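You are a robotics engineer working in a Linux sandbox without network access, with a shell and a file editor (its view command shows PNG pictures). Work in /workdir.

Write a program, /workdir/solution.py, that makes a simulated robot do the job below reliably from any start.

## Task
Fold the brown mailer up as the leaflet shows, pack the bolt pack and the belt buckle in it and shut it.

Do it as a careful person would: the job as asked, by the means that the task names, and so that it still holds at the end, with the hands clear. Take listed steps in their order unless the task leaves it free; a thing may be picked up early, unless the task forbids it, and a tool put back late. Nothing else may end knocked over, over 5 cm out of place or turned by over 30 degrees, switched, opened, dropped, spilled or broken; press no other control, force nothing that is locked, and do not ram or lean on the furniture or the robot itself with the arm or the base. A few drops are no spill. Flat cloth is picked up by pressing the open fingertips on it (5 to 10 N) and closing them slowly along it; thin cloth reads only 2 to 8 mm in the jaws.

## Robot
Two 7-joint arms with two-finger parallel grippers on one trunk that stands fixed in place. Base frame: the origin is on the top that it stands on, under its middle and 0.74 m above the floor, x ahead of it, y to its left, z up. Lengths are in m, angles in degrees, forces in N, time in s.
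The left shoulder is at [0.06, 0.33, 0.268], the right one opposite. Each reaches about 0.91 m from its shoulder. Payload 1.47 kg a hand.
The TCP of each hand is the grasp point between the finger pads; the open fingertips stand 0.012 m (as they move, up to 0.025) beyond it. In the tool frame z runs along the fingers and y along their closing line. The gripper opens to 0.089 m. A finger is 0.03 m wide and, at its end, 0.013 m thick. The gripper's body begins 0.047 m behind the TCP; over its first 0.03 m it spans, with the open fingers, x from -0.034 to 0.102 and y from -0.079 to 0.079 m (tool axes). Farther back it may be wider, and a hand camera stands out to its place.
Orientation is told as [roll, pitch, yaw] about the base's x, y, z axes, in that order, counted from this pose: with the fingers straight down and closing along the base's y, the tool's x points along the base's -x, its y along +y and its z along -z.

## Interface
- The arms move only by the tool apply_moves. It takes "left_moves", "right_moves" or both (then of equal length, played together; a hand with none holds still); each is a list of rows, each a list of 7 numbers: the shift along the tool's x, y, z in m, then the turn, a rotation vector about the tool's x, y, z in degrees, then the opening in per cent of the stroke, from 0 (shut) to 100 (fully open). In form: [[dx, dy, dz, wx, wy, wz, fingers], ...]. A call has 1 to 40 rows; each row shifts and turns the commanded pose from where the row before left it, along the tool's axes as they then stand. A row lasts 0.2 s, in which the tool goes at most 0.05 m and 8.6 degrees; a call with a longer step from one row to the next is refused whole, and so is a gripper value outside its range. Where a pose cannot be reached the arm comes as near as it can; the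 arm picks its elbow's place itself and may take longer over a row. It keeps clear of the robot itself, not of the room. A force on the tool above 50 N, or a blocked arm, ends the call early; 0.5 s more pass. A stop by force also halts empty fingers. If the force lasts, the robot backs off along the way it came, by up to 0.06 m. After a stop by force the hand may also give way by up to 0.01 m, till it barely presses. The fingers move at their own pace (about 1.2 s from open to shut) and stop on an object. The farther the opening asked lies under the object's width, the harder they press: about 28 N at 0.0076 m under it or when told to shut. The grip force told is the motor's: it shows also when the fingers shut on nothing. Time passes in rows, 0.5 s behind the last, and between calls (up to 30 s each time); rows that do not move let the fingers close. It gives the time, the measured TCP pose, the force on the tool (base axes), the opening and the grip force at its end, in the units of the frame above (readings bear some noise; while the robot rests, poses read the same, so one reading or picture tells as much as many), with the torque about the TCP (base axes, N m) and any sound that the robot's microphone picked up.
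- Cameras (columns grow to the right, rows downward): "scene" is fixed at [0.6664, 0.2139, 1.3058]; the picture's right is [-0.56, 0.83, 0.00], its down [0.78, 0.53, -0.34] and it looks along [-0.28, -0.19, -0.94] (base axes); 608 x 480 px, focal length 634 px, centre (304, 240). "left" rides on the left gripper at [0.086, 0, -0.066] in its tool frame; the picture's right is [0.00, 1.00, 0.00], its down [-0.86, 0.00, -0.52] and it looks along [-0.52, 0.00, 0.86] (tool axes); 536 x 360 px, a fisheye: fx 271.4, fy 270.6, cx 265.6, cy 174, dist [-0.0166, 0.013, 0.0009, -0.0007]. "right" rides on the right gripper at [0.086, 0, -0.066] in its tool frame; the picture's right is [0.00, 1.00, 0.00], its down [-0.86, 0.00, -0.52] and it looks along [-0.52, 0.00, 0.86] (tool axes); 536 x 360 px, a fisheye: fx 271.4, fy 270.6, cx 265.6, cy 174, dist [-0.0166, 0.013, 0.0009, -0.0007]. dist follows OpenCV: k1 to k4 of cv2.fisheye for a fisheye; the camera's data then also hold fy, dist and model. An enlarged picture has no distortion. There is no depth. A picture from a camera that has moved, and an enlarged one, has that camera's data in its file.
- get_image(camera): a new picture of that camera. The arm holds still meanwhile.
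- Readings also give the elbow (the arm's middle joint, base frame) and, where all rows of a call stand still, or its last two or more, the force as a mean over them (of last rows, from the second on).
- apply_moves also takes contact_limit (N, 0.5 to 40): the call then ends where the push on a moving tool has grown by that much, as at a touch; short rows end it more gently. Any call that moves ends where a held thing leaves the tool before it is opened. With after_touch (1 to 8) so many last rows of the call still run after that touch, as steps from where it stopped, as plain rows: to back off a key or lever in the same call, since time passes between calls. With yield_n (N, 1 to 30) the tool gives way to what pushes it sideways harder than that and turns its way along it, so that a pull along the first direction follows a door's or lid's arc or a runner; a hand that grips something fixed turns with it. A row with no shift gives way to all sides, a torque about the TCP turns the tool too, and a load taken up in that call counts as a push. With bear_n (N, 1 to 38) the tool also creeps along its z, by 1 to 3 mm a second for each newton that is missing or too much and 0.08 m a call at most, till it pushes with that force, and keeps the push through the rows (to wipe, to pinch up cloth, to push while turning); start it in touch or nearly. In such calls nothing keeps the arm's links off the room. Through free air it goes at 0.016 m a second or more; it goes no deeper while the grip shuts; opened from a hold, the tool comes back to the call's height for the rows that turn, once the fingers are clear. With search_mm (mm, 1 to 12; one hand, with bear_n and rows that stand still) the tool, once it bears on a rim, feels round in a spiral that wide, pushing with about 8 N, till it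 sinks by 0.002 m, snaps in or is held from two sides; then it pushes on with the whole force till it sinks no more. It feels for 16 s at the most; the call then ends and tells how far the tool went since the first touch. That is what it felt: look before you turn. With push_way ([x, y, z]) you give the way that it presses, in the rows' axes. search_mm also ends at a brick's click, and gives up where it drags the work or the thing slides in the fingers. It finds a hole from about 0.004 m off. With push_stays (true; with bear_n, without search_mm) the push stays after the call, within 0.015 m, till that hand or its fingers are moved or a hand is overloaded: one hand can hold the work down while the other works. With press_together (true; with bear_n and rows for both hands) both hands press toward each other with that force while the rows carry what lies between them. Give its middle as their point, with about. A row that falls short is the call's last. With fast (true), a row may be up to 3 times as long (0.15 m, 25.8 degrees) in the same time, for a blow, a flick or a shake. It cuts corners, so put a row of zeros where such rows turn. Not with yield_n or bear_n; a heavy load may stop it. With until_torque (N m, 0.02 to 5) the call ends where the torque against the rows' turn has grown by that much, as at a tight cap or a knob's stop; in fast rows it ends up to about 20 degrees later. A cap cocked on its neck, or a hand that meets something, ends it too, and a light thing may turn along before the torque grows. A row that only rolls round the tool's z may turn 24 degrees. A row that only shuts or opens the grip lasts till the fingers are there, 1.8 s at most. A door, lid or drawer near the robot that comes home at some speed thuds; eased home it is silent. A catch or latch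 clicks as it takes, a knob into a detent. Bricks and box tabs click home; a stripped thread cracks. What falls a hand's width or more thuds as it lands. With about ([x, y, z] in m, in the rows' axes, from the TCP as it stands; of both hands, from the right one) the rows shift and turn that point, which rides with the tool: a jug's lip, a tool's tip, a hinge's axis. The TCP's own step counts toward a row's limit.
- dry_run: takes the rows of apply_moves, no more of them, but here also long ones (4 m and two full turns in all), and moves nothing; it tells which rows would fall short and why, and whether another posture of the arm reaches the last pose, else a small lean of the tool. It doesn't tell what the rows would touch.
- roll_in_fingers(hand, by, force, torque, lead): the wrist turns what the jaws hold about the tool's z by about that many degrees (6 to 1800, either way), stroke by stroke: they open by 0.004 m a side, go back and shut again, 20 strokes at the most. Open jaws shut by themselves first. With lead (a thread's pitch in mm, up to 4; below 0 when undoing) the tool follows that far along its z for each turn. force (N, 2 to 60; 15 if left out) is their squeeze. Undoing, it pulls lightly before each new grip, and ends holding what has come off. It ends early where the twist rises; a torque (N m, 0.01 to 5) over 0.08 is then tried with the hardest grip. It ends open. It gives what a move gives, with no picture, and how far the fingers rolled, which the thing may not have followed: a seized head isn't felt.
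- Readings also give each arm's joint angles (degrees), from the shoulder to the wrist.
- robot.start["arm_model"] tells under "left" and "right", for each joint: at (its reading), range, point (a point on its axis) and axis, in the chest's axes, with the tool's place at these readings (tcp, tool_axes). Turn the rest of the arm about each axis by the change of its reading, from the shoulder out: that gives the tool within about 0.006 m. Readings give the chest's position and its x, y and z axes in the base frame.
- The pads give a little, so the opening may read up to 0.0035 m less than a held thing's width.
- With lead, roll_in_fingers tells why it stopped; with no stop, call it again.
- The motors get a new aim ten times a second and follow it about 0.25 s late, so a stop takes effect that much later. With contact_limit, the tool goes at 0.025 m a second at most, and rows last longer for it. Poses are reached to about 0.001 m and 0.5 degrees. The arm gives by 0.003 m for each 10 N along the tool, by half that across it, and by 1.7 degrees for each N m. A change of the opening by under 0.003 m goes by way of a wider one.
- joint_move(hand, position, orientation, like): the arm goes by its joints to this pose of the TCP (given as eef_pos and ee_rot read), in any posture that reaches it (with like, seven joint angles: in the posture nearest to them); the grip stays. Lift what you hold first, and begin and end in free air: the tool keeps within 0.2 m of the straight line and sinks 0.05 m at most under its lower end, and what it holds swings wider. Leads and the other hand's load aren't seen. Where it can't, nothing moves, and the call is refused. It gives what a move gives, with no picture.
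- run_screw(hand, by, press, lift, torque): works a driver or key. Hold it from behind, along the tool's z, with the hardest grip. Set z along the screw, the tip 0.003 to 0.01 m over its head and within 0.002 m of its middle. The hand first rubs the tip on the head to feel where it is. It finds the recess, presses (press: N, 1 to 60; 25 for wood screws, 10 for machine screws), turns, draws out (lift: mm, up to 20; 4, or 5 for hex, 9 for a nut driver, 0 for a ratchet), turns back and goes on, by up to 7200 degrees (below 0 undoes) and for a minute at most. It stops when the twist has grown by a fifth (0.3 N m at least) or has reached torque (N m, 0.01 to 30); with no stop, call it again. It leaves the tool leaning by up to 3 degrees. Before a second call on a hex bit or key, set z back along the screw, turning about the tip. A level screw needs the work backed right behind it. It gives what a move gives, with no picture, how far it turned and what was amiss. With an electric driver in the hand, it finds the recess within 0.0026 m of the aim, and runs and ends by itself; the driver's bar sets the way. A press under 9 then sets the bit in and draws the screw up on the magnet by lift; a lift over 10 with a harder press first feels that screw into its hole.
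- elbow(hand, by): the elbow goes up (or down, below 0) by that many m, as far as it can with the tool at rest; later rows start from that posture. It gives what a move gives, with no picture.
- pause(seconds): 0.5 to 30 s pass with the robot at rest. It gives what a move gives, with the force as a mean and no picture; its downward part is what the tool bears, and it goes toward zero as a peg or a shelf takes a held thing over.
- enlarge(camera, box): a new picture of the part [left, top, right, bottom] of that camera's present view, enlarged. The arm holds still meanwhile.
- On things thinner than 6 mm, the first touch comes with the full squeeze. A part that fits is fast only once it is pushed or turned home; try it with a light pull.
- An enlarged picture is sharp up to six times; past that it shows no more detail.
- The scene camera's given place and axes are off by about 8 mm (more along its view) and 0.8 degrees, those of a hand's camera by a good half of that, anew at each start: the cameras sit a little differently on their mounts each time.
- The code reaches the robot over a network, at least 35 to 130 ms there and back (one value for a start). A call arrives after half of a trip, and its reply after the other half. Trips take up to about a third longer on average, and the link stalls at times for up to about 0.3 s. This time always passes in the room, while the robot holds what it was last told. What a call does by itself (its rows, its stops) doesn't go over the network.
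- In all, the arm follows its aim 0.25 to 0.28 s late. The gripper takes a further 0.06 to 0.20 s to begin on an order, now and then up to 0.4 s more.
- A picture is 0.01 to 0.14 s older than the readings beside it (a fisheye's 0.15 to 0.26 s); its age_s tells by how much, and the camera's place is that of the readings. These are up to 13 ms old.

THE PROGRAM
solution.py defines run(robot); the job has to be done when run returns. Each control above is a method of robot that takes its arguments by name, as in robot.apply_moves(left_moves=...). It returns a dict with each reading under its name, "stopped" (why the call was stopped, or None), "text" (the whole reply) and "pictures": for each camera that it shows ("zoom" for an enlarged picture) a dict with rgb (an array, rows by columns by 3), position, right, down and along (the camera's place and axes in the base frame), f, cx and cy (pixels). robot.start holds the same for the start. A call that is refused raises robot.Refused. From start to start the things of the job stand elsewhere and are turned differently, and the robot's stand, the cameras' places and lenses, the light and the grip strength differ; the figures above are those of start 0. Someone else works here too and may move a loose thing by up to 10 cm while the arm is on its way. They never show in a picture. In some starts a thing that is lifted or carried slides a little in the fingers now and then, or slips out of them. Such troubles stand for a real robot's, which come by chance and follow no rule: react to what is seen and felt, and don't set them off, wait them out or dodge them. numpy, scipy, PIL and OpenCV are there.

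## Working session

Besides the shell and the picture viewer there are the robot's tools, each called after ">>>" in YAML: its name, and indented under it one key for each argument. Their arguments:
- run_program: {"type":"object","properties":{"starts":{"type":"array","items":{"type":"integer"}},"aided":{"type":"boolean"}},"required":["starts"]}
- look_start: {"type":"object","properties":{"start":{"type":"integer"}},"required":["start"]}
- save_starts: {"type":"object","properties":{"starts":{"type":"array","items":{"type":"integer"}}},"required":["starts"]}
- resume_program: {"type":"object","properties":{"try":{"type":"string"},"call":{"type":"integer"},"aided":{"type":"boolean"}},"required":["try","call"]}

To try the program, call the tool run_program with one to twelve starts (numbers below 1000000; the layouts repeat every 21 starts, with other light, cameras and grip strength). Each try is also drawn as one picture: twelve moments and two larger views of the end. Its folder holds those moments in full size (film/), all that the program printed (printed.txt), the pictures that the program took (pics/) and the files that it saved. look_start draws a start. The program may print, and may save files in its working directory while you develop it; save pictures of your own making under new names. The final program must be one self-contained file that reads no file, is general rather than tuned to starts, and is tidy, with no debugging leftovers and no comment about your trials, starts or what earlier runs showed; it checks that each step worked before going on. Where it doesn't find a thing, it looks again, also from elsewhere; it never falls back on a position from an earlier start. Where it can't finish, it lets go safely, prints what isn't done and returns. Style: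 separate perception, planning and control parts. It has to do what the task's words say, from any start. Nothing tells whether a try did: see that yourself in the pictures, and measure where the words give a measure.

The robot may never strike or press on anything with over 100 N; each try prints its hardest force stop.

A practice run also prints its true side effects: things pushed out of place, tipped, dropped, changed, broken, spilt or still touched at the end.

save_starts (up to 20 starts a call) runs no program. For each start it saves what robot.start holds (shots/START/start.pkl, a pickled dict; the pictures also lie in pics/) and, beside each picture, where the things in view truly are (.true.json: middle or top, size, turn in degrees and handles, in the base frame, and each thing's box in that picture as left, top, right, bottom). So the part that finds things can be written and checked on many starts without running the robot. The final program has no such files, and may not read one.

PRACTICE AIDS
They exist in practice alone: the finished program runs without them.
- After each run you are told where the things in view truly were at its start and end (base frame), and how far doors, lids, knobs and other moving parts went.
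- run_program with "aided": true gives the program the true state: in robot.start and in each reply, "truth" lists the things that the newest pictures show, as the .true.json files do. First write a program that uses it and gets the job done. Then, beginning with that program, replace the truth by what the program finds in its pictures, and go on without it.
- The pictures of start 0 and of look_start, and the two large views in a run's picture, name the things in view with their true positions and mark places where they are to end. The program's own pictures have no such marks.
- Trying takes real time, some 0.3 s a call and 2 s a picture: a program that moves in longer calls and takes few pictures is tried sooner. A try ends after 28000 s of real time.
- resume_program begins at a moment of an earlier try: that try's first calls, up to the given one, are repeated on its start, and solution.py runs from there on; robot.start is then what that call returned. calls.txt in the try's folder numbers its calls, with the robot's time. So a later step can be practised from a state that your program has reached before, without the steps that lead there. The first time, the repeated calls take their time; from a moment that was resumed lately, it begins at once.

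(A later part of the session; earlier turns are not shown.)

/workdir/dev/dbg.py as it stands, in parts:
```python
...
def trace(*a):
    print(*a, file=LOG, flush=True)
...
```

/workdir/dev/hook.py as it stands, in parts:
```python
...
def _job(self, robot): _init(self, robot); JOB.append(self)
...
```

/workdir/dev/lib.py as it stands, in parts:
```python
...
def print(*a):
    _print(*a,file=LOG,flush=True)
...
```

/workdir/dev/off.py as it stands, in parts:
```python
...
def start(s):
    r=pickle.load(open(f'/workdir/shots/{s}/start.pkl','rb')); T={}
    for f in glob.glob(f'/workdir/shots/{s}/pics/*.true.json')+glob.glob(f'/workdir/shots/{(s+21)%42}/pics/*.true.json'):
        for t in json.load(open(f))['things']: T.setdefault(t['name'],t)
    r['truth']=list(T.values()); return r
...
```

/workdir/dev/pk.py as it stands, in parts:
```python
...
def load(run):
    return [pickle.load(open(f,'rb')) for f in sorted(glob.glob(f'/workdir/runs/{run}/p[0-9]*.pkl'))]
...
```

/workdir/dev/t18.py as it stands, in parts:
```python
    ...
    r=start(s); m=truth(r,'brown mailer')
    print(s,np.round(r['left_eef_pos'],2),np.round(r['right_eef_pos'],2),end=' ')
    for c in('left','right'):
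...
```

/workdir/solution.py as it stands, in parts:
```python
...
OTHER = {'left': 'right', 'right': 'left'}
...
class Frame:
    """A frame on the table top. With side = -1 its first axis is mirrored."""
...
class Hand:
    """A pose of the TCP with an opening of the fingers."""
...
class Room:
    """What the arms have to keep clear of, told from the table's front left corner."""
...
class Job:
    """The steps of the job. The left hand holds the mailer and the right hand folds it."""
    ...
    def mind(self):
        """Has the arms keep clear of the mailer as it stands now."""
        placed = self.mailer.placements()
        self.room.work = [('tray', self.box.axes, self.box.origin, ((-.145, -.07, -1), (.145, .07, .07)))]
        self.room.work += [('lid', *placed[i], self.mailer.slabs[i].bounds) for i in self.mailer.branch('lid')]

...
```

```bash
cd /workdir; ls runs/044_start14; sed -n 150,175p runs/044_start14/calls.txt | cut -c1-150; cat src/b_arm.py | sed -n 1,214p
```

```text
calls.txt
film
film.png
log.txt
p01.pkl
p02.pkl
p03.pkl
p04.pkl
p05.pkl
p06.pkl
p07.pkl
p08.pkl
p09.pkl
p10.pkl
p11.pkl
p12.pkl
p13.pkl
p14.pkl
p15.pkl
p16.pkl
p17.pkl
p18.pkl
p19.pkl
p20.pkl
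p21.pkl
p22.pkl
pics
printed.txt
s00_0.pkl
s01_20.pkl
s02_62.pkl
s03_118.pkl
s04_176.pkl
s05_262.pkl
s05_310.pkl
s05_341.pkl
solution.py
150 335.4 s apply_moves
151 338.1 s apply_moves
152 340.1 s joint_move
153 341.2 s pause
154 341.2 s get_image
155 343.5 s joint_move
156 345.1 s apply_moves
157 349.3 s apply_moves
158 353.7 s apply_moves
159 355.5 s apply_moves
160 357.3 s apply_moves
161 361.8 s pause
162 364.4 s apply_moves
163 366.7 s apply_moves
164 367.7 s apply_moves
165 369.9 s apply_moves
166 376.7 s apply_moves
167 377.8 s apply_moves
168 378.8 s apply_moves
169 381.6 s apply_moves
170 383.0 s apply_moves
171 384.4 s apply_moves
172 387.0 s apply_moves
173 389.4 s apply_moves
174 391.4 s joint_move
175 392.5 s joint_move


# ====================================================================== planning: the arms

# The right arm stretched upwards, from its shoulder; the left arm is its mirror image.
JOINT_POINTS = np.array([[0, 0, 0], [0, 0, 0], [0, 0, .293], [.0525, 0, .293], [-.025, 0, .6355],
                         [-.025, 0, .6355], [-.101, 0, .7325]])
TCP_POINT, TCP_AXES = np.array([-.101, 0, .8825]), np.diag([-1., -1., 1.])
JOINT_LOW = np.array([-175, -116, -175, -3, -175, -95, -175.])
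JOINT_HIGH = np.array([175, 118, 175, 181, 175, 178, 175.])
LEVERAGE = np.array([1, 1, 1, 1, .5, .7, .3])
SHOULDER = {'left': np.array([.06, .33, .268]), 'right': np.array([.06, -.33, .268])}
# Spheres that cover the links (link, x, y, z, radius) and the hand (x, y, z, radius in tool axes).
LINK_SPHERES = np.array([
    [0, 0, 0, -.22, .052], [0, 0, 0, -.15, .048], [1, 0, 0, -.07, .047], [1, 0, 0, 0, .047], [1, 0, .03, 0, .047],
    [2, 0, .08, 0, .047], [2, 0, .085, .06, .042], [2, 0, .075, .11, .047], [2, 0, .03, .14, .045],
    [2, 0, 0, .085, .057], [2, 0, 0, .12, .058], [2, 0, 0, .16, .053],
    [3, 0, 0, .21, .044], [3, .025, .005, .255, .043], [3, .0525, .02, .293, .045],
    [3, .0525, -.02, .293, .045], [4, .0525, -.085, .293, .048], [4, .015, -.09, .33, .048],
    [4, -.02, -.08, .37, .048], [4, -.025, -.02, .4, .042], [4, -.025, 0, .44, .04], [4, -.025, 0, .48, .04],
    [5, -.025, -.01, .5, .04], [5, -.025, -.045, .54, .032], [5, -.025, -.058, .59, .03],
    [5, -.025, -.045, .6355, .04], [6, -.025, .015, .6355, .042], [6, -.06, .01, .6355, .042],
    [6, -.101, 0, .625, .042], [6, -.101, 0, .68, .04], [6, -.101, 0, .73, .04]])
HAND_SPHERES = np.array([
    [0, 0, -.115, .04], [0, .022, -.075, .032], [0, -.022, -.075, .032], [0, .07, -.053, .014],
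    [0, -.07, -.053, .014], [0, .055, -.07, .014], [0, -.055, -.07, .014], [.088, 0, -.07, .018],
    [.06, 0, -.095, .012], [-.058, 0, -.1, .025], [0, 0, -.03, .025], [0, 0, .005, .018]])
RADIUS = np.r_[LINK_SPHERES[:, 4], HAND_SPHERES[:, 3]]
LINK = np.r_[LINK_SPHERES[:, 0], np.full(len(HAND_SPHERES), 7)].astype(int)
FINGER = np.arange(len(LINK)) >= len(LINK) - 2
AT_WORK = ('table', 'tray', 'lid')


def handedness(arm):
    return -1 if arm == 'left' else 1


def chain(arm, joints):
    """Rotation and shift of each link for a batch of postures."""
    q = np.radians(np.atleast_2d(joints))
    R, t = np.empty((8, len(q), 3, 3)), np.empty((8, len(q), 3))
    R[0], t[0] = np.eye(3), SHOULDER[arm]
    for i in range(7):
        step, c, s = np.zeros((len(q), 3, 3)), np.cos(q[:, i]), np.sin(q[:, i])
        a, b, s = (0, 1, s * handedness(arm)) if i % 2 == 0 else (2, 0, s)
        step[:, a, a], step[:, b, b], step[:, b, a], step[:, a, b], step[:, 3 - a - b, 3 - a - b] = c, c, s, -s, 1
        R[i + 1] = R[i] @ step
        t[i + 1] = t[i] + (R[i] - R[i + 1]) @ JOINT_POINTS[i]
    return R, t


def tool_pose(arm, joints):
    R, t = chain(arm, joints)
    return R[7] @ TCP_POINT + t[7], R[7] @ TCP_AXES


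def solve(arm, hand, joints, rounds):
    """Least-motion inverse kinematics from a batch of postures; also tells which of them arrive."""
    q = np.array(np.atleast_2d(joints), float)
    for k in range(rounds + 1):
        R, t = chain(arm, q)
        tcp = R[7] @ TCP_POINT + t[7]
        miss = np.c_[hand.p - tcp, .3 * Rotation.from_matrix(hand.R @ (R[7] @ TCP_AXES).transpose(0, 2, 1)).as_rotvec()]
        worst = np.abs(miss).max(1)
        if k == rounds or worst.max() < 2e-4:
            return q, worst < 6e-4
        axes = np.stack([R[i][:, :, 1] if i % 2 else R[i][:, :, 2] * handedness(arm) for i in range(7)], 1)
        levers = tcp[:, None] - np.stack([R[i] @ JOINT_POINTS[i] + t[i] for i in range(7)], 1)
        J = np.concatenate([np.cross(axes, levers), .3 * axes], 2)
        dq = (J @ np.linalg.solve(J.transpose(0, 2, 1) @ J + 1e-5 * np.eye(6), miss[..., None]))[..., 0]
        dq *= np.minimum(1, .4 / (np.abs(dq).max(1, keepdims=True) + 1e-9))
        q = np.clip(q + np.degrees(dq), JOINT_LOW, JOINT_HIGH)


def spheres(arm, joints):
    R, t = chain(arm, joints)
    centres = np.vstack([LINK_SPHERES[:, 1:4] * [1, handedness(arm), 1], TCP_POINT + HAND_SPHERES[:, :3] @ TCP_AXES.T])
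    return np.einsum('knij,kj->nki', R[LINK], centres) + t[LINK].transpose(1, 0, 2)


def box_gap(centres, low, high):
    outside = np.maximum(np.asarray(low) - centres, centres - np.asarray(high))
    return np.linalg.norm(np.maximum(outside, 0), axis=-1) + np.minimum(outside.max(-1), 0)


def sphere_gap(a, radius_a, b, radius_b):
    square = (a * a).sum(-1)[:, :, None] + (b * b).sum(-1)[:, None] - 2 * a @ b.transpose(0, 2, 1)
    return (np.sqrt(np.maximum(square, 0)) - radius_a[:, None] - radius_b).min((1, 2))


class Room:
    """What the arms have to keep clear of, told from the table's front left corner."""

    def __init__(self, front=.37, end=.45):
        self.front, self.end = front, end
        self.fixed = [((front - .235, end + .02, -1), (front - .2, end + .06, 2)),        # shelf posts
                      ((-1, end + .02, -1), (front - .585, end + .06, 2)),
                      ((-1, end + .02, .24), (front - .2, 2, .295)),                      # shelf boards and their load
                      ((-1, end + .04, -1), (front - .255, 2, .365)),
                      ((-1, end + .02, .695), (front - .2, 2, .76)),
                      ((-1, -2, -1), (front - .68, 2, 2)),                                # wall
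                      ((-1, -.25, -1), (front - .47, .25, .33)),                          # leaflets
                      ((-1, -1.2, -1), (front - .42, end - .95, .33)),
                      ((-.02, -.02, -1), (.02, .02, 1.2)), ((-.07, -.035, -1), (.075, .035, .115))]   # trunk
        self.table = ((-1, -2, -.1), (front, end, .035))
        self.work = []         # the parts of the mailer: name, axes, origin and the corners of a box in these axes

    def gaps(self, arm, joints, other, at=()):
        """The clearance to each obstacle in each posture. The hand may be close to the parts that `at` names.

        Without a posture for the other arm, only its fixed column counts."""
        c = spheres(arm, joints)
        moving, body = LINK >= 2, (LINK == 7) & ~FINGER
        steadiness = np.where(LINK == 2, 2, 1)        # close to the shoulder, half the clearance is as good
        gaps = [((box_gap(c, *box) - RADIUS) * steadiness)[:, moving].min(1) for box in self.fixed]
        gaps.append((box_gap(c[:, body], (-1, -2, -.04), (self.front, self.end, -.008)) - RADIUS[body]).min(1))
        for name, axes, origin, box in [('table', np.eye(3), 0, self.table)] + self.work:
            near = (LINK >= 3) & ((LINK < 7) | (name not in at))
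            gaps.append((box_gap((c[:, near] - origin) @ axes, *box) - RADIUS[near]).min(1))
        for a, b in ((LINK >= 5, LINK <= 2), (LINK == 7, (LINK == 3) | (LINK == 4))):
            gaps.append(sphere_gap(c[:, a], RADIUS[a], c[:, b], RADIUS[b]))
        there, joints = (LINK <= 1, np.zeros(7)) if other is None else (LINK >= 0, other)
        gaps.append(sphere_gap(c[:, moving], RADIUS[moving], spheres(OTHER[arm], joints)[:, there], RADIUS[there]))
        return np.array(gaps)


def follow(arm, joints, path):
    """The postures along a path of the hand, for a batch of first postures."""
    track, arrived = [], True
    for hand in [path[0]] + between(path, .04, 14):
        joints, good = solve(arm, hand, joints, 5)
        track.append(joints)
        arrived = arrived & good
    return np.array(track), arrived


def comfort(room, arm, track, other, at):
    """A length that grows with clearance and with the distance from joint limits and from a straight wrist or elbow."""
    gap = room.gaps(arm, track.reshape(-1, 7), other, at).reshape(-1, *track.shape[:2]).min((0, 1))
    slack = np.minimum(track - JOINT_LOW, JOINT_HIGH - track) + [0, 0, 0, 12, 0, 0, 0]
    slack = np.minimum(slack.min(2), np.minimum(np.abs(track[..., 5]), track[..., 3] - 15)).min(0)
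    return np.minimum(np.minimum(gap, .0016 * slack), .04)


def best_postures(room, arm, paths, now, other, at, tries=140):
    """(comfort, index of the path, first posture) for ways to work along one of the paths, the best first."""
    seeds = np.random.default_rng(0).uniform([-90, -50, -90, 60, -170, -70, -150], [110, 80, 150, 160, 170, 130, 150], (tries, 7))
    seeds[:tries // 2, 4] *= .35
    seeds[:tries // 2, 5] = 65
    seeds[0] = now
    found = []
    for index, path in enumerate(paths):
        first, good = solve(arm, path[0], seeds, 30)
        if good.any():
            track, good = follow(arm, first[good], path)
            track = track[:, good]
            if good.any():
                found += [(c, index, q) for c, q in zip(comfort(room, arm, track, other, at), track[0])]
    return sorted(found, key=lambda f: 2.5e-5 * np.linalg.norm(f[2] - now) - f[0])


def route(room, arm, start, goal, other):
    """Postures through which straight joint moves lead clear from start to goal, or None. Grows a tree from each end."""
    ends = np.array([start, goal])
    end_gaps = room.gaps(arm, ends, other)[:, None]

    def free(a, b):
        lines = np.linspace(np.atleast_2d(a), np.atleast_2d(b), int(np.abs(b - a).max() / 3) + 3)
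        postures = lines.reshape(-1, 7)
        tcp = tool_pose(arm, postures)[0].reshape(len(lines), -1, 3)
        direct = np.linalg.norm(tcp - np.linspace(tcp[0], tcp[-1], len(tcp)), axis=2) < .17
        high = tcp[..., 2] > np.minimum(tcp[0, :, 2], tcp[-1, :, 2]) - .04
        wanted = np.minimum(.027, (end_gaps - .002 + .0004 * cdist(postures, ends, 'chebyshev')).min(2))
        return (direct & high & (room.gaps(arm, postures, other) > wanted).all(0).reshape(len(lines), -1)).all(0)

    rng = np.random.default_rng(0)
    branches = [[[start]], [[goal]]]
    way = [start, goal] if free(start, goal)[0] else None
    for k in range(600):
        if way:
            break
        grown, far = branches[k % 2], branches[1 - k % 2]
        tips, far_tips = (np.array([branch[-1] for branch in tree]) for tree in (grown, far))
        aims = np.r_[rng.choice(tips, 20), rng.choice(far_tips, 10)] + rng.normal(size=(30, 7)) * rng.uniform(5, 100, (30, 1))
        aims = np.clip(aims, JOINT_LOW + 8, JOINT_HIGH - 8)
        nearest = cdist(aims * LEVERAGE, tips * LEVERAGE).argmin(1)
        steps = aims - tips[nearest]
        new = tips[nearest] + steps * np.minimum(1, rng.uniform(8, 24, (30, 1)) / np.abs(steps).max(1, keepdims=True))
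        good = free(tips[nearest], new)
        grown += [grown[i] + [tip] for i, tip in zip(nearest[good], new[good])]
        if good.any():
            apart = cdist(new[good] * LEVERAGE, far_tips * LEVERAGE)
            i, j = np.unravel_index(apart.argmin(), apart.shape)
            link = np.linspace(new[good][i], far_tips[j], int(apart.min() / 30) + 2)
            if free(link[:-1], link[1:]).all():
                way = (grown[i - len(apart)] + list(link[1:-1]) + far[j][::-1])[::-1 if k % 2 else 1]
    if way is None:
        return None
    short, i = [], 0
    while i < len(way) - 1:
        i = next(j for j in range(len(way) - 1, i, -1) if j == i + 1 or free(way[i], way[j])[0])
        short.append(way[i])
    return short


def robot_spheres(reading):
    """Spheres that cover both arms and their fingers, as the readings tell them."""
    centres, radii = [], []
    for arm in OTHER:
        joints, half = reading[arm + '_joint angles'], reading[arm + '_gripper_width'] / 2 + .008
        (p,), (R,) = tool_pose(arm, joints)
        centres += [spheres(arm, joints)[0], p + np.array([(0, y, z) for y in (-half, half) for z in (.008, -.02)]) @ R.T]
        radii += [RADIUS + .004, np.full(4, .021)]
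    return np.concatenate(centres), np.concatenate(radii)
```

```bash
cd /workdir; cat > dev/res.py <<'E'
"""res.py TRY:step[:k] ...  -> dev/states.py with the job states at these steps; prints the calls to resume from."""
import sys, glob, pickle, re, json, os
import numpy as np
def plain(x):
    if isinstance(x, np.ndarray): return x.tolist()
    if isinstance(x, dict): return {k: plain(v) for k, v in x.items()}
    if isinstance(x, (list, tuple)): return [plain(v) for v in x]
    if isinstance(x, np.generic): return x.item()
    return x
path = '/workdir/dev/states.json'
S = json.load(open(path)) if os.path.exists(path) else {}
for a in sys.argv[1:]:
    t, step, *k = a.split(':')
    files = sorted(glob.glob(f'/workdir/runs/{t}/s{int(step):02d}_*.pkl'), key=lambda f: int(f.split('_')[-1][:-4]))
    s = plain(pickle.load(open(files[int(k[0]) if k else 0], 'rb'))); s['step'] = int(step)
    calls = [l.split() for l in open(f'/workdir/runs/{t}/calls.txt') if l[0].isdigit()]
    n = [int(c[0]) for c in calls if float(c[1]) <= s['t'] + .06][-1]
    print(t, 'step', step, 't', s['t'], 'call', n)
    S.pop(a, None); S[a] = s
S = dict(list(S.items())[-14:])
json.dump(S, open(path, 'w'))
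open('/workdir/dev/states.py', 'w').write('STATES = ' + repr(list(S.values())) + '\n')
E
cat >> dev/hook.py <<'E'
def _restore(self, robot):
    _job(self, robot)
    t = robot.start.get('t', 0)
    if t < 1: return
    s = min(STATES, key=lambda s: abs(s['t'] - t) + 50 * np.linalg.norm(np.subtract(s['aim']['right'][0], robot.start['right_eef_pos'])))
    trace('RESUMED at', t, 'state', s['t'], s['step'])
    self.mailer.values[:] = s['mailer']
    for it, (v, l) in zip(self.items, s['items']): it.values[:] = v; it.level = l
    self.arms.room = Room(*s['room'])
    for h in OTHER:
        self.eyes.mounts[h][:] = s['mounts'][h]; p, R, w = s['aim'][h]; self.arms.aim[h] = Hand(p, np.array(R), w)
    self.shift, self.bulge, self.side = s['shift'], s['bulge'], s['side']
    if s['hold']:
        f, kw = s['hold']; self.hold = partial(holder, Frame(f['x'], f['y'], f['yaw'], f['side']), **kw)
    self.mind(); FIRST[0] = s['step']; self.eyes.last = robot.start
Job.__init__ = _restore
E
cat > dev/mk.sh <<'E'
#!/bin/bash
cd /workdir; cat src/[a-f]_*.py dev/dbg.py dev/states.py dev/hook.py dev/$1.py > solution.py
E
python dev/res.py 044_start14:5 044_start3:5 044_start12:5 044_start1:5 044_start9:13 044_start0:13
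for s in 3 12 1; do echo == $s; awk '/STEP 4/{f=1} /TROUBLE/{exit} f' runs/044_start$s/log.txt | grep -v "prepare\|fit p" | cut -c1-140 | tail -n 16; done
```

```text
044_start14 step 5 t 262.9 call 121
044_start3 step 5 t 319.6 call 149
044_start12 step 5 t 311.3 call 143
044_start1 step 5 t 319.5 call 149
044_start9 step 13 t 624.4 call 270
044_start0 step 13 t 595.3 call 258
== 3
  t309 r fold_ears<f leave F[ 0 -1  0] w0.0000 M0.267,-0.066,-60 bw=69 rbe=85 rfe=91 
  t317 r fold_ears<f nudge F[1 0 0] w0.0000 M0.266,-0.066,-60 bw=77 rlw=1 
 SEEN p22 [  0.2661  -0.0643 -60.6311] err [ 0.1  1.7 -0.6] fw=90/90 bw=77/76 l=-36/-37 rfe=88/91 rbe=88/85 lbe=0/-12 
STEP 5 locking the first side wall t320 
  t330 r roll_wall<f approach F[ 0  0 -1] w0.0000 M0.266,-0.065,-60 bw=75 row=4 rwt=2 
  t335 r roll_wall<f lift F[1 0 0] w0.0341 M0.266,-0.065,-60 rbe=88 riw=5 row=87 rwt=5 
  t336 r roll_wall<f bend F[2 0 5] w0.0346 M0.265,-0.065,-60 rbe=100 riw=18 row=90 rwt=67 
   STOP stopped in row 6 (right hand): the held thing left the tool; the commanded pose is now the measured one
  t340 r roll_wall<f crease F[ 0  1 10] w0.0194 M0.267,-0.066,-60 rbe=89 riw=71 row=88 rwt=57 
  t347 r roll_wall<f roll F[-1  2  6] w0.0355 M0.267,-0.066,-60 riw=103 rwt=47 
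  t350 r roll_wall<f squeeze F[ 1  0 -4] w0.0161 M0.267,-0.069,-60 tilt2 low=1 riw=120 rwt=51 
  t352 r roll_wall<f draw F[-2 -6 15] w0.0098 M0.265,-0.065,-60 riw=123 rwt=56 
  t355 r roll_wall<f release F[1 0 0] w0.0303 M0.267,-0.065,-60 rbe=85 riw=69 row=51 rwt=35 
  t357 r roll_wall<f press F[-16  -3  42] w0.0000 M0.269,-0.065,-60 rbe=93 riw=88 row=48 rwt=31 
   STOP stopped in row 4 (right hand): the held thing left the tool; the commanded pose is now the measured one
  t359 r roll_wall<f leave F[0 0 1] w0.0000 M0.266,-0.066,-60 rbe=85 riw=70 row=40 rwt=35 the right arm did not get through: stopped in row 
== 12
  t349 r roll_wall<f release F[0 0 1] w0.0307 M0.295,-0.066,-61 rbe=88 riw=63 row=51 rwt=41 
  t351 r roll_wall<f press F[-10  -4  32] w0.0000 M0.296,-0.065,-61 riw=76 row=39 rwt=46 
  t353 r roll_wall<f leave F[ 0 -1  0] w0.0000 M0.295,-0.066,-61 riw=63 row=42 rwt=41 
  t357 r roll_wall<f again F[-12  -3  26] w0.0386 M0.298,-0.065,-61 bw=90 rbe=118 rfe=111 riw=67 row=52 rwt=53 
  t360 r roll_wall<f squeeze F[-2  0  2] w0.0306 M0.297,-0.065,-60 bw=83 rbe=94 rfe=84 riw=74 row=39 rwt=47 
  t362 r roll_wall<f draw F[-17  -7  35] w0.0306 M0.300,-0.063,-60 rbe=97 rfe=88 riw=78 
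  t364 r roll_wall<f release F[1 0 0] w0.0296 M0.295,-0.066,-61 bw=82 rbe=88 rfe=84 riw=57 row=31 rwt=36 
  t367 r roll_wall<f press F[0 1 0] w0.0000 M0.295,-0.066,-61 row=39 
  t368 r roll_wall<f leave F[1 1 0] w0.0000 M0.295,-0.066,-61  
  t372 r roll_wall<f again F[0 0 1] w0.0341 M0.295,-0.066,-61 riw=71 row=16 rwt=43 
  t375 r roll_wall<f squeeze F[ 1 -2  0] w0.0035 M0.294,-0.065,-61 bw=80 rbe=91 rfe=92 riw=67 row=25 
  t377 r roll_wall<f draw F[ -6 -11  32] w0.0035 M0.295,-0.065,-60 bw=82 fw=92 riw=71 row=22 rwt=44 
  t379 r roll_wall<f release F[0 0 1] w0.0302 M0.295,-0.066,-61 fw=90 rbe=88 riw=58 row=26 rwt=38 
  t382 r roll_wall<f press F[0 0 1] w0.0002 M0.295,-0.066,-61  
  t383 r roll_wall<f leave F[-1  0  2] w0.0002 M0.295,-0.066,-61  
  t387 r roll_wall<f again F[-1  0  1] w0.0344 M0.295,-0.066,-61 riw=72 row=13 rwt=43 
== 1
  t309 r fold_ears<f leave F[-1  0 -1] w0.0003 M0.258,-0.067,-60 bw=69 rbe=86 rfe=91 
  t317 r fold_ears<f nudge F[0 0 0] w0.0003 M0.258,-0.067,-60 bw=78 rlw=1 
 SEEN p21 [  0.2591  -0.0676 -60.0267] err [ 1.1  0.4 -0. ] fw=89/90 bw=78/76 l=-37/-38 rfe=88/91 rbe=88/86 lbe=0/-13 
STEP 5 locking the first side wall t320 
  t330 r roll_wall<f approach F[0 0 1] w0.0003 M0.258,-0.067,-60 bw=75 row=3 
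  t334 r roll_wall<f lift F[1 0 0] w0.0339 M0.258,-0.067,-60 rbe=88 riw=5 row=85 rwt=6 
  t336 r roll_wall<f bend F[2 0 4] w0.0339 M0.257,-0.068,-60 rbe=99 riw=20 row=90 rwt=65 
   STOP stopped in row 6 (right hand): the held thing left the tool; the commanded pose is now the measured one
  t340 r roll_wall<f crease F[-5 -3 28] w0.0210 M0.259,-0.067,-60 riw=23 rwt=70 
  t347 r roll_wall<f roll F[ 7  2 17] w0.0467 M0.257,-0.070,-60 rbe=89 riw=95 rwt=52 
  t349 r roll_wall<f squeeze F[-3 11 -1] w0.0464 M0.258,-0.075,-61 tilt1 riw=105 rwt=46 
  t351 r roll_wall<f draw F[ 1 11 10] w0.0464 M0.257,-0.074,-61 tilt1 riw=109 rwt=44 
   STOP stopped in row 8 (right hand): the held thing left the tool; the commanded pose is now the measured one
  t354 r roll_wall<f release F[0 0 0] w0.0303 M0.259,-0.068,-60 rbe=86 riw=65 row=59 
   STOP stopped in row 10 (right hand): the force on the tool passed its limit at 54 N (the readings are from after the stop); the commanded
  t357 r roll_wall<f press F[-1 -1  4] w0.0000 M0.261,-0.067,-59 rbe=97 riw=77 row=57 rwt=38 the right arm did not get through: stopped in r
```

```bash
cd /workdir; for s in 0; do echo == $s; awk '/STEP 5/{f=1} /STEP 13/{exit} f' runs/044_start$s/log.txt | grep -v "prepare\|fit p" | cut -c1-200 ; done; echo; for s in 9; do echo == $s; awk '/STEP 13/{f=1} f' runs/044_start$s/log.txt | grep -v "prepare" | cut -c1-200 | head -50; done
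```

```text
== 0
STEP 5 locking the first side wall t256 
  t266 r roll_wall<f approach F[ 0 -1  0] w0.0000 M0.295,-0.046,-61 row=4 rwt=2 
  t270 r roll_wall<f lift F[0 0 0] w0.0339 M0.295,-0.046,-61 rbe=89 riw=5 row=86 rwt=6 
  t272 r roll_wall<f bend F[ 2 -2  4] w0.0339 M0.295,-0.046,-61 rbe=91 riw=35 row=90 rwt=52 
   STOP stopped in row 6 (right hand): the held thing left the tool; the commanded pose is now the measured one
  t275 r roll_wall<f crease F[ 0  1 12] w0.0186 M0.295,-0.046,-61 rbe=89 riw=50 row=88 rwt=78 
  t283 r roll_wall<f roll F[-2  2  0] w0.0344 M0.295,-0.046,-61 riw=73 rwt=81 
  t285 r roll_wall<f squeeze F[ 2 -2 -7] w0.0098 M0.295,-0.048,-61 tilt2 riw=110 rwt=70 
  t287 r roll_wall<f draw F[-6 -7 21] w0.0098 M0.296,-0.045,-61  
  t290 r roll_wall<f release F[0 0 0] w0.0303 M0.295,-0.046,-61 riw=108 
    heard: click, click
  t292 r roll_wall<f press F[-9 -3 31] w0.0000 M0.295,-0.046,-61 l=-36 riw=99 rwt=80 
  t294 r roll_wall<f leave F[0 0 0] w0.0000 M0.295,-0.046,-61  
 SEEN p20 [  0.2947  -0.0445 -61.7981] err [-0.3  1.5 -0.8] fw=90/90 bw=80/83 l=-30/? rfe=90/90 rbe=90/90 row=90/90 rwt=90/81 riw=90/98 lbe=0/-12 
STEP 6 turning the mailer round t298 
  t300 l let_go<turn_round  F[ 0 -1  0] w0.0399 M0.292,-0.048,-61  
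 SEEN p21 [  0.2914  -0.0467 -61.7188] err [-0.6  1.3 -0.7] fw=91/90 bw=80/83 l=-32/-37 rfe=90/90 rbe=90/90 row=90/90 rwt=90/81 riw=90/98 lbe=0/-12 
  t318 r reach<turn_round  F[ 0 -1  0] w0.0299 M0.292,-0.048,-61  
  t319 r turn_round<f  F[0 0 1] w0.0095 M0.292,-0.046,-62  
  t326 r turn_round<f carry F[0 0 1] w0.0095 M0.276,-0.065,147  
  t329 r turn_round<f leave F[1 1 0] w0.0295 M0.276,-0.065,147  
 SEEN p22 [  0.2755  -0.0646 147.496 ] err [-0.5  0.4  0.5] fw=90/90 bw=84/83 l=-37/-37 rfe=90/90 rbe=90/? row=90/? rwt=90/80 riw=90/? lbe=0/-12 
STEP 7 folding the second ears t332 
  t345 l reach<take_hold  F[0 0 0] w0.0499 M0.276,-0.065,147  
  t347 l take_hold<fold_ears  F[0 0 1] w0.0029 M0.278,-0.063,148 fw=86 
  t348 l take_hold<fold_ears  F[0 1 1] w0.0032 M0.276,-0.066,148 tilt1 fw=89 
 SEEN p23 [  0.2753  -0.0677 147.3654] err [-0.7 -1.7 -0.6] fw=89/89 bw=83/83 l=-36/-37 rfe=90/90 rbe=90/90 row=90/90 rwt=90/80 riw=90/99 lbe=0/-12 
  t359 r fold_ears<f approach F[1 0 0] w0.0000 M0.276,-0.066,147 tilt1  
  t363 r fold_ears<f fold F[-1 -2  0] w0.0000 M0.276,-0.065,148 tilt1 lfe=150 
  t376 r fold_ears<f leave F[1 0 0] w0.0000 M0.276,-0.066,147 tilt1 lfe=89 
  t380 r fold_ears<f approach F[1 1 0] w0.0000 M0.276,-0.066,148 tilt1  
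  t385 r fold_ears<f fold F[ 3 -1  0] w0.0000 M0.272,-0.067,146 tilt1 lbe=148 
  t398 r fold_ears<f leave F[0 0 1] w0.0000 M0.276,-0.066,148 tilt1 lbe=89 
 SEEN p24 [  0.2753  -0.0663 147.7386] err [-0.7 -0.3 -0.3] fw=90/89 bw=84/83 l=-40/-37 rfe=90/90 rbe=90/90 row=90/90 rwt=90/80 riw=90/99 lfe=88/89 lbe=88/89 
STEP 8 locking the second side wall t402 
  t410 r roll_wall<f approach F[ 0  0 -1] w0.0000 M0.276,-0.066,147 tilt1 low=3 lwt=2 
  t414 r roll_wall<f lift F[ 1 -1  0] w0.0341 M0.276,-0.066,148 tilt1 liw=5 low=86 lwt=6 
  t416 r roll_wall<f bend F[0 0 2] w0.0341 M0.276,-0.066,147 tilt1 liw=11 low=90 lwt=74 
  t418 r roll_wall<f crease F[-4  0 11] w0.0187 M0.276,-0.066,148 liw=24 low=87 lwt=89 
  t425 r roll_wall<f roll F[-2  0  0] w0.0344 M0.276,-0.066,148 liw=59 low=89 lwt=92 
  t428 r roll_wall<f squeeze F[ 3 -1 -5] w0.0097 M0.276,-0.067,147 tilt1 liw=110 lwt=70 
  t430 r roll_wall<f draw F[-4 -5 19] w0.0097 M0.276,-0.065,148 liw=108 lwt=72 
  t432 r roll_wall<f release F[ 0  0 -1] w0.0304 M0.276,-0.066,148 tilt1 liw=104 lwt=76 
    heard: click, click
  t435 r roll_wall<f press F[-8 -4 26] w0.0000 M0.277,-0.065,148 liw=88 lwt=91 
  t436 r roll_wall<f leave F[0 0 0] w0.0000 M0.276,-0.066,148  
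 SEEN p25 [  0.2742  -0.0657 148.25  ] err [-1.8  0.3  0.3] fw=90/90 bw=83/84 l=-35/? rfe=90/90 rbe=90/90 row=90/90 rwt=90/80 riw=90/99 lfe=90/90 lbe=90/? low=90/90 lwt=90/91 liw=90/88 
STEP 9 folding the tuck flap t439 
  t450 r fold_tuck<f approach F[0 0 0] w0.0798 M0.276,-0.065,148  
  t452 r fold_tuck<f  F[1 0 0] w0.0028 M0.276,-0.065,148  
  t457 r fold_tuck<f fold F[-2  5 -2] w0.0031 M0.278,-0.068,149 tilt1 llw=-3 tf=110 
  t463 r fold_tuck<f ease F[-2  4 -2] w0.0031 M0.279,-0.067,149 llw=-1 tf=67 
  t467 r fold_tuck<f leave F[ 0  0 -1] w0.0299 M0.276,-0.066,148  
 SEEN p26 [  0.2743  -0.0657 148.0165] err [-1.7 -0.7  0. ] fw=90/90 bw=86/84 l=-41/? tf=62/? rfe=90/90 rbe=90/90 row=90/90 rwt=90/80 riw=90/99 lfe=90/90 lbe=90/90 low=90/90 lwt=90/91 liw=90/88 
STEP 10 folding the first wing t470 
  t480 r fold_wing<f approach F[0 1 0] w0.0600 M0.276,-0.065,147 tilt1  
  t482 r fold_wing<f  F[-1 -1  0] w0.0031 M0.276,-0.065,148  
  t486 r fold_wing<f fold F[ 0 -3 -1] w0.0031 M0.276,-0.065,148 tilt1 llw=80 l=-40 tf=62 
  t488 r fold_wing<f ease F[-1 -1 -1] w0.0031 M0.277,-0.065,148 tilt1 llw=45 
  t490 r fold_wing<f leave F[1 1 0] w0.0300 M0.276,-0.065,148 tilt1 llw=39 
  t496 r fold_wing<f approach F[0 1 0] w0.0520 M0.276,-0.065,148 tilt1  
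  t499 r fold_wing<f sweep F[ 2 -1  0] w0.0520 M0.275,-0.065,147 llw=138 
  t500 r fold_wing<f squeeze F[ 0 -2  0] w0.0076 M0.277,-0.066,148 llw=172 
  t514 r fold_wing<f leave F[1 0 0] w0.0391 M0.276,-0.065,148 llw=103 
 SEEN p27 [  0.2752  -0.0639 147.6072] err [-0.8  1.1 -0.4] fw=91/90 bw=84/85 l=-38/? tf=59/? rfe=90/90 rbe=90/90 row=90/90 rwt=90/80 riw=90/99 lfe=90/90 lbe=90/90 low=90/90 lwt=90/91 liw=90/88 llw=10
STEP 11 turning the mailer back t517 
  t519 l let_go<turn_round  F[-1  0  0] w0.0402 M0.278,-0.063,148  
 SEEN p28 [  0.2772  -0.0619 147.8199] err [-0.8  1.1 -0.2] fw=91/90 bw=84/85 l=-37/-40 tf=60/61 rfe=90/90 rbe=90/? row=90/? rwt=90/80 riw=90/? lfe=90/90 lbe=90/90 low=90/90 lwt=90/91 liw=90/88 llw=10
  t534 r reach<turn_round  F[0 0 0] w0.0304 M0.278,-0.063,148  
  t536 r turn_round<f  F[0 0 0] w0.0095 M0.277,-0.062,148  
  t542 r turn_round<f carry F[-1 -1  0] w0.0095 M0.290,-0.050,-60  
  t546 r turn_round<f leave F[0 0 0] w0.0294 M0.291,-0.050,-60  
 SEEN p29 [  0.2901  -0.0485 -60.2885] err [-0.9  1.5 -0.3] fw=91/90 bw=85/85 l=-39/-40 tf=59/61 rfe=90/90 rbe=90/90 row=90/90 rwt=90/80 riw=90/100 lfe=90/? lbe=90/? low=90/? lwt=90/90 liw=90/? llw=10
STEP 12 packing the bolt pack t549 
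 SEEN p30 bolt pack [  0.2812  -0.2822 220.8251] 0.0 err [-0.8  0.8 -0.2] 
  t565 l carry<pack  F[ 0  0 -1] w0.0741 M0.291,-0.050,-60  
  t567 l reach<carry  F[0 0 1] w0.0741 M0.291,-0.050,-60  
  t569 l carry<pack  F[0 0 0] w0.0449 M0.291,-0.050,-60  
  t575 l carry<pack  F[ 1  1 -1] w0.0449 pack[0.305, -0.076, 0.093]y-150t0 M0.291,-0.050,-60  
   STOP stopped in row 20 (left hand): the force on the tool changed by as much as was asked; the commanded pose now lies on the row's line, as far along as the tool go
  t580 l carry<pack  F[ 0 -1  1] w0.0449 pack[0.304, -0.076, 0.022]y-150t1 M0.291,-0.051,-60  True
  t581 l carry<pack  F[0 0 0] w0.0449 pack[0.31, -0.07, 0.021]y-150t0 M0.291,-0.051,-59  
  t582 l carry<pack  F[ 0  0 -1] w0.0520 pack[0.31, -0.07, 0.012]y-151t0 M0.292,-0.052,-59  
  t584 l carry<pack  F[1 1 2] w0.0520 M0.292,-0.052,-59  
 SEEN p32 [  0.2916  -0.0512 -59.6636] err [-0.4  0.8 -0.7] fw=91/90 bw=85/85 l=-39/-40 tf=59/61 rfe=90/90 rbe=90/90 row=90/90 rwt=90/80 riw=90/100 lfe=90/? lbe=90/? low=90/? lwt=90/90 liw=90/? llw=10
 SEEN p33 bolt pack [  0.3091  -0.0713 205.408 ] 0.003 err [-0.9 -1.3 -3.6] 

== 9
STEP 13 packing the belt buckle t624 
   fit p35 belt buckle 0.70 
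 SEEN p35 belt buckle [ 0.2758  0.3968 87.5752] 0.0 err [ 1.8  2.8 -1.4] 
   fit p36 belt buckle 0.60 
  t642 l carry<pack  F[ 0  1 -1] w0.0739 M0.292,-0.072,-59  
  t644 l reach<carry  F[1 1 0] w0.0739 M0.292,-0.072,-59  
  t646 l carry<pack  F[0 0 0] w0.0458 buckle[0.276, 0.394, 0.011]y89t0 M0.292,-0.072,-59  
  t650 l carry<pack  F[ 0  0 -2] w0.0458 buckle[0.292, 0.198, 0.05]y27t0 M0.292,-0.072,-59  
  t653 l carry<pack  F[ 0  0 -2] w0.0458 buckle[0.292, 0.2, 0.012]y27t0 M0.292,-0.072,-59  
  t654 l carry<pack  F[ 1  0 -2] w0.0458 buckle[0.292, 0.2, 0.013]y27t0 M0.292,-0.072,-59  
  t655 l carry<pack  F[1 0 0] w0.0536 buckle[0.292, 0.2, 0.011]y27t0 M0.292,-0.072,-59  
  t657 l carry<pack  F[1 0 0] w0.0536 M0.292,-0.072,-59  
   fit p37 mailer 0.94 
   fit p37 mailer 0.94 
 SEEN p37 [  0.2919  -0.0701 -59.3326] err [-0.1  1.9 -0.3] fw=90/90 bw=85/85 l=-39/-40 tf=59/61 rfe=90/90 rbe=90/90 row=90/90 rwt=90/86 riw=90/94 lfe=90/? lbe=90/? low=90/? lwt=90/92 liw=90/? llw=105
   fit p38 belt buckle 0.70 
 SEEN p38 belt buckle [ 0.2968  0.2005 26.6083] 0.0 err [ 4.8  0.5 -0.4] 
   fit p39 belt buckle 0.61 
  t683 r carry<pack  F[ 0 -1  0] w0.0734 buckle[0.294, 0.252, 0.011]y23t0 M0.292,-0.072,-59  
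  t685 r reach<carry  F[-1 -1  0] w0.0734 buckle[0.296, 0.292, 0.011]y20t0 M0.292,-0.072,-59  
  t687 r carry<pack  F[0 0 0] w0.0000 M0.292,-0.072,-59  
TROUBLE Trouble('the right hand has not got the belt buckle')
  t688 r withdraw<recover  F[0 0 0] w0.0347 M0.292,-0.072,-59  
  t691 r withdraw<recover  F[1 0 0] w0.0347 M0.292,-0.072,-59  
   fit p40 mailer 0.95 
   fit p40 mailer 0.95 
 SEEN p40 [  0.2922  -0.0702 -59.3395] err [ 0.2  1.8 -0.3] fw=90/90 bw=85/85 l=-39/-40 tf=59/61 rfe=90/90 rbe=90/90 row=90/90 rwt=90/86 riw=90/94 lfe=90/? lbe=90/? low=90/? lwt=90/92 liw=90/? llw=105
STEP 13 packing the belt buckle t696 
   fit p41 belt buckle 0.62 
 SEEN p41 belt buckle [ 0.2996  0.2932 22.3677] 0.0 err [3.6 1.2 2.4] 
   fit p42 belt buckle 0.59 
  t720 r carry<pack  F[ 0  0 -1] w0.0742 M0.292,-0.072,-59  
  t722 r reach<carry  F[-1  0  1] w0.0742 M0.292,-0.072,-59  
  t724 r carry<pack  F[ 0 -1  0] w0.0458 buckle[0.295, 0.292, 0.011]y21t0 M0.292,-0.072,-59  
  t728 r carry<pack  F[ 0  0 -2] w0.0458 buckle[0.289, 0.199, 0.051]y22t0 M0.292,-0.072,-59  
  t731 r carry<pack  F[ 0  0 -2] w0.0458 buckle[0.289, 0.2, 0.012]y22t0 M0.292,-0.072,-59  
  t732 r carry<pack  F[ 0 -1 -1] w0.0458 M0.292,-0.072,-59  
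  t733 r carry<pack  F[0 0 0] w0.0535 buckle[0.289, 0.2, 0.011]y22t0 M0.292,-0.072,-59  
  t735 r carry<pack  F[ 0 -1  0] w0.0530 M0.292,-0.072,-59  
   fit p43 mailer 0.95 
   fit p43 mailer 0.95 
 SEEN p43 [  0.2923  -0.0704 -59.3174] err [ 0.3  1.6 -0.3] fw=90/90 bw=85/85 l=-39/-40 tf=59/61 rfe=90/90 rbe=90/90 row=90/90 rwt=90/86 riw=90/94 lfe=90/? lbe=90/? low=90/? lwt=90/92 liw=90/? llw=105
   fit p44 belt buckle 0.60 
 SEEN p44 belt buckle [ 0.2928  0.2013 23.2873] 0.0 err [3.8 1.3 1.3] 
   fit p45 belt buckle 0.61 
  t762 r carry<pack  F[ 1 -1  1] w0.0739 M0.292,-0.072,-59  
  t764 r reach<carry  F[0 0 0] w0.0739 M0.292,-0.072,-59  
  t766 r carry<pack  F[0 0 0] w0.0458 M0.292,-0.072,-59  
  t770 r carry<pack  F[ 0  0 -2] w0.0458 buckle[0.21, 0.169, 0.05]y83t0 M0.292,-0.072,-59  
  t773 r carry<pack  F[ 0 -1 -3] w0.0458 buckle[0.21, 0.169, 0.011]y83t0 M0.292,-0.072,-59  
```

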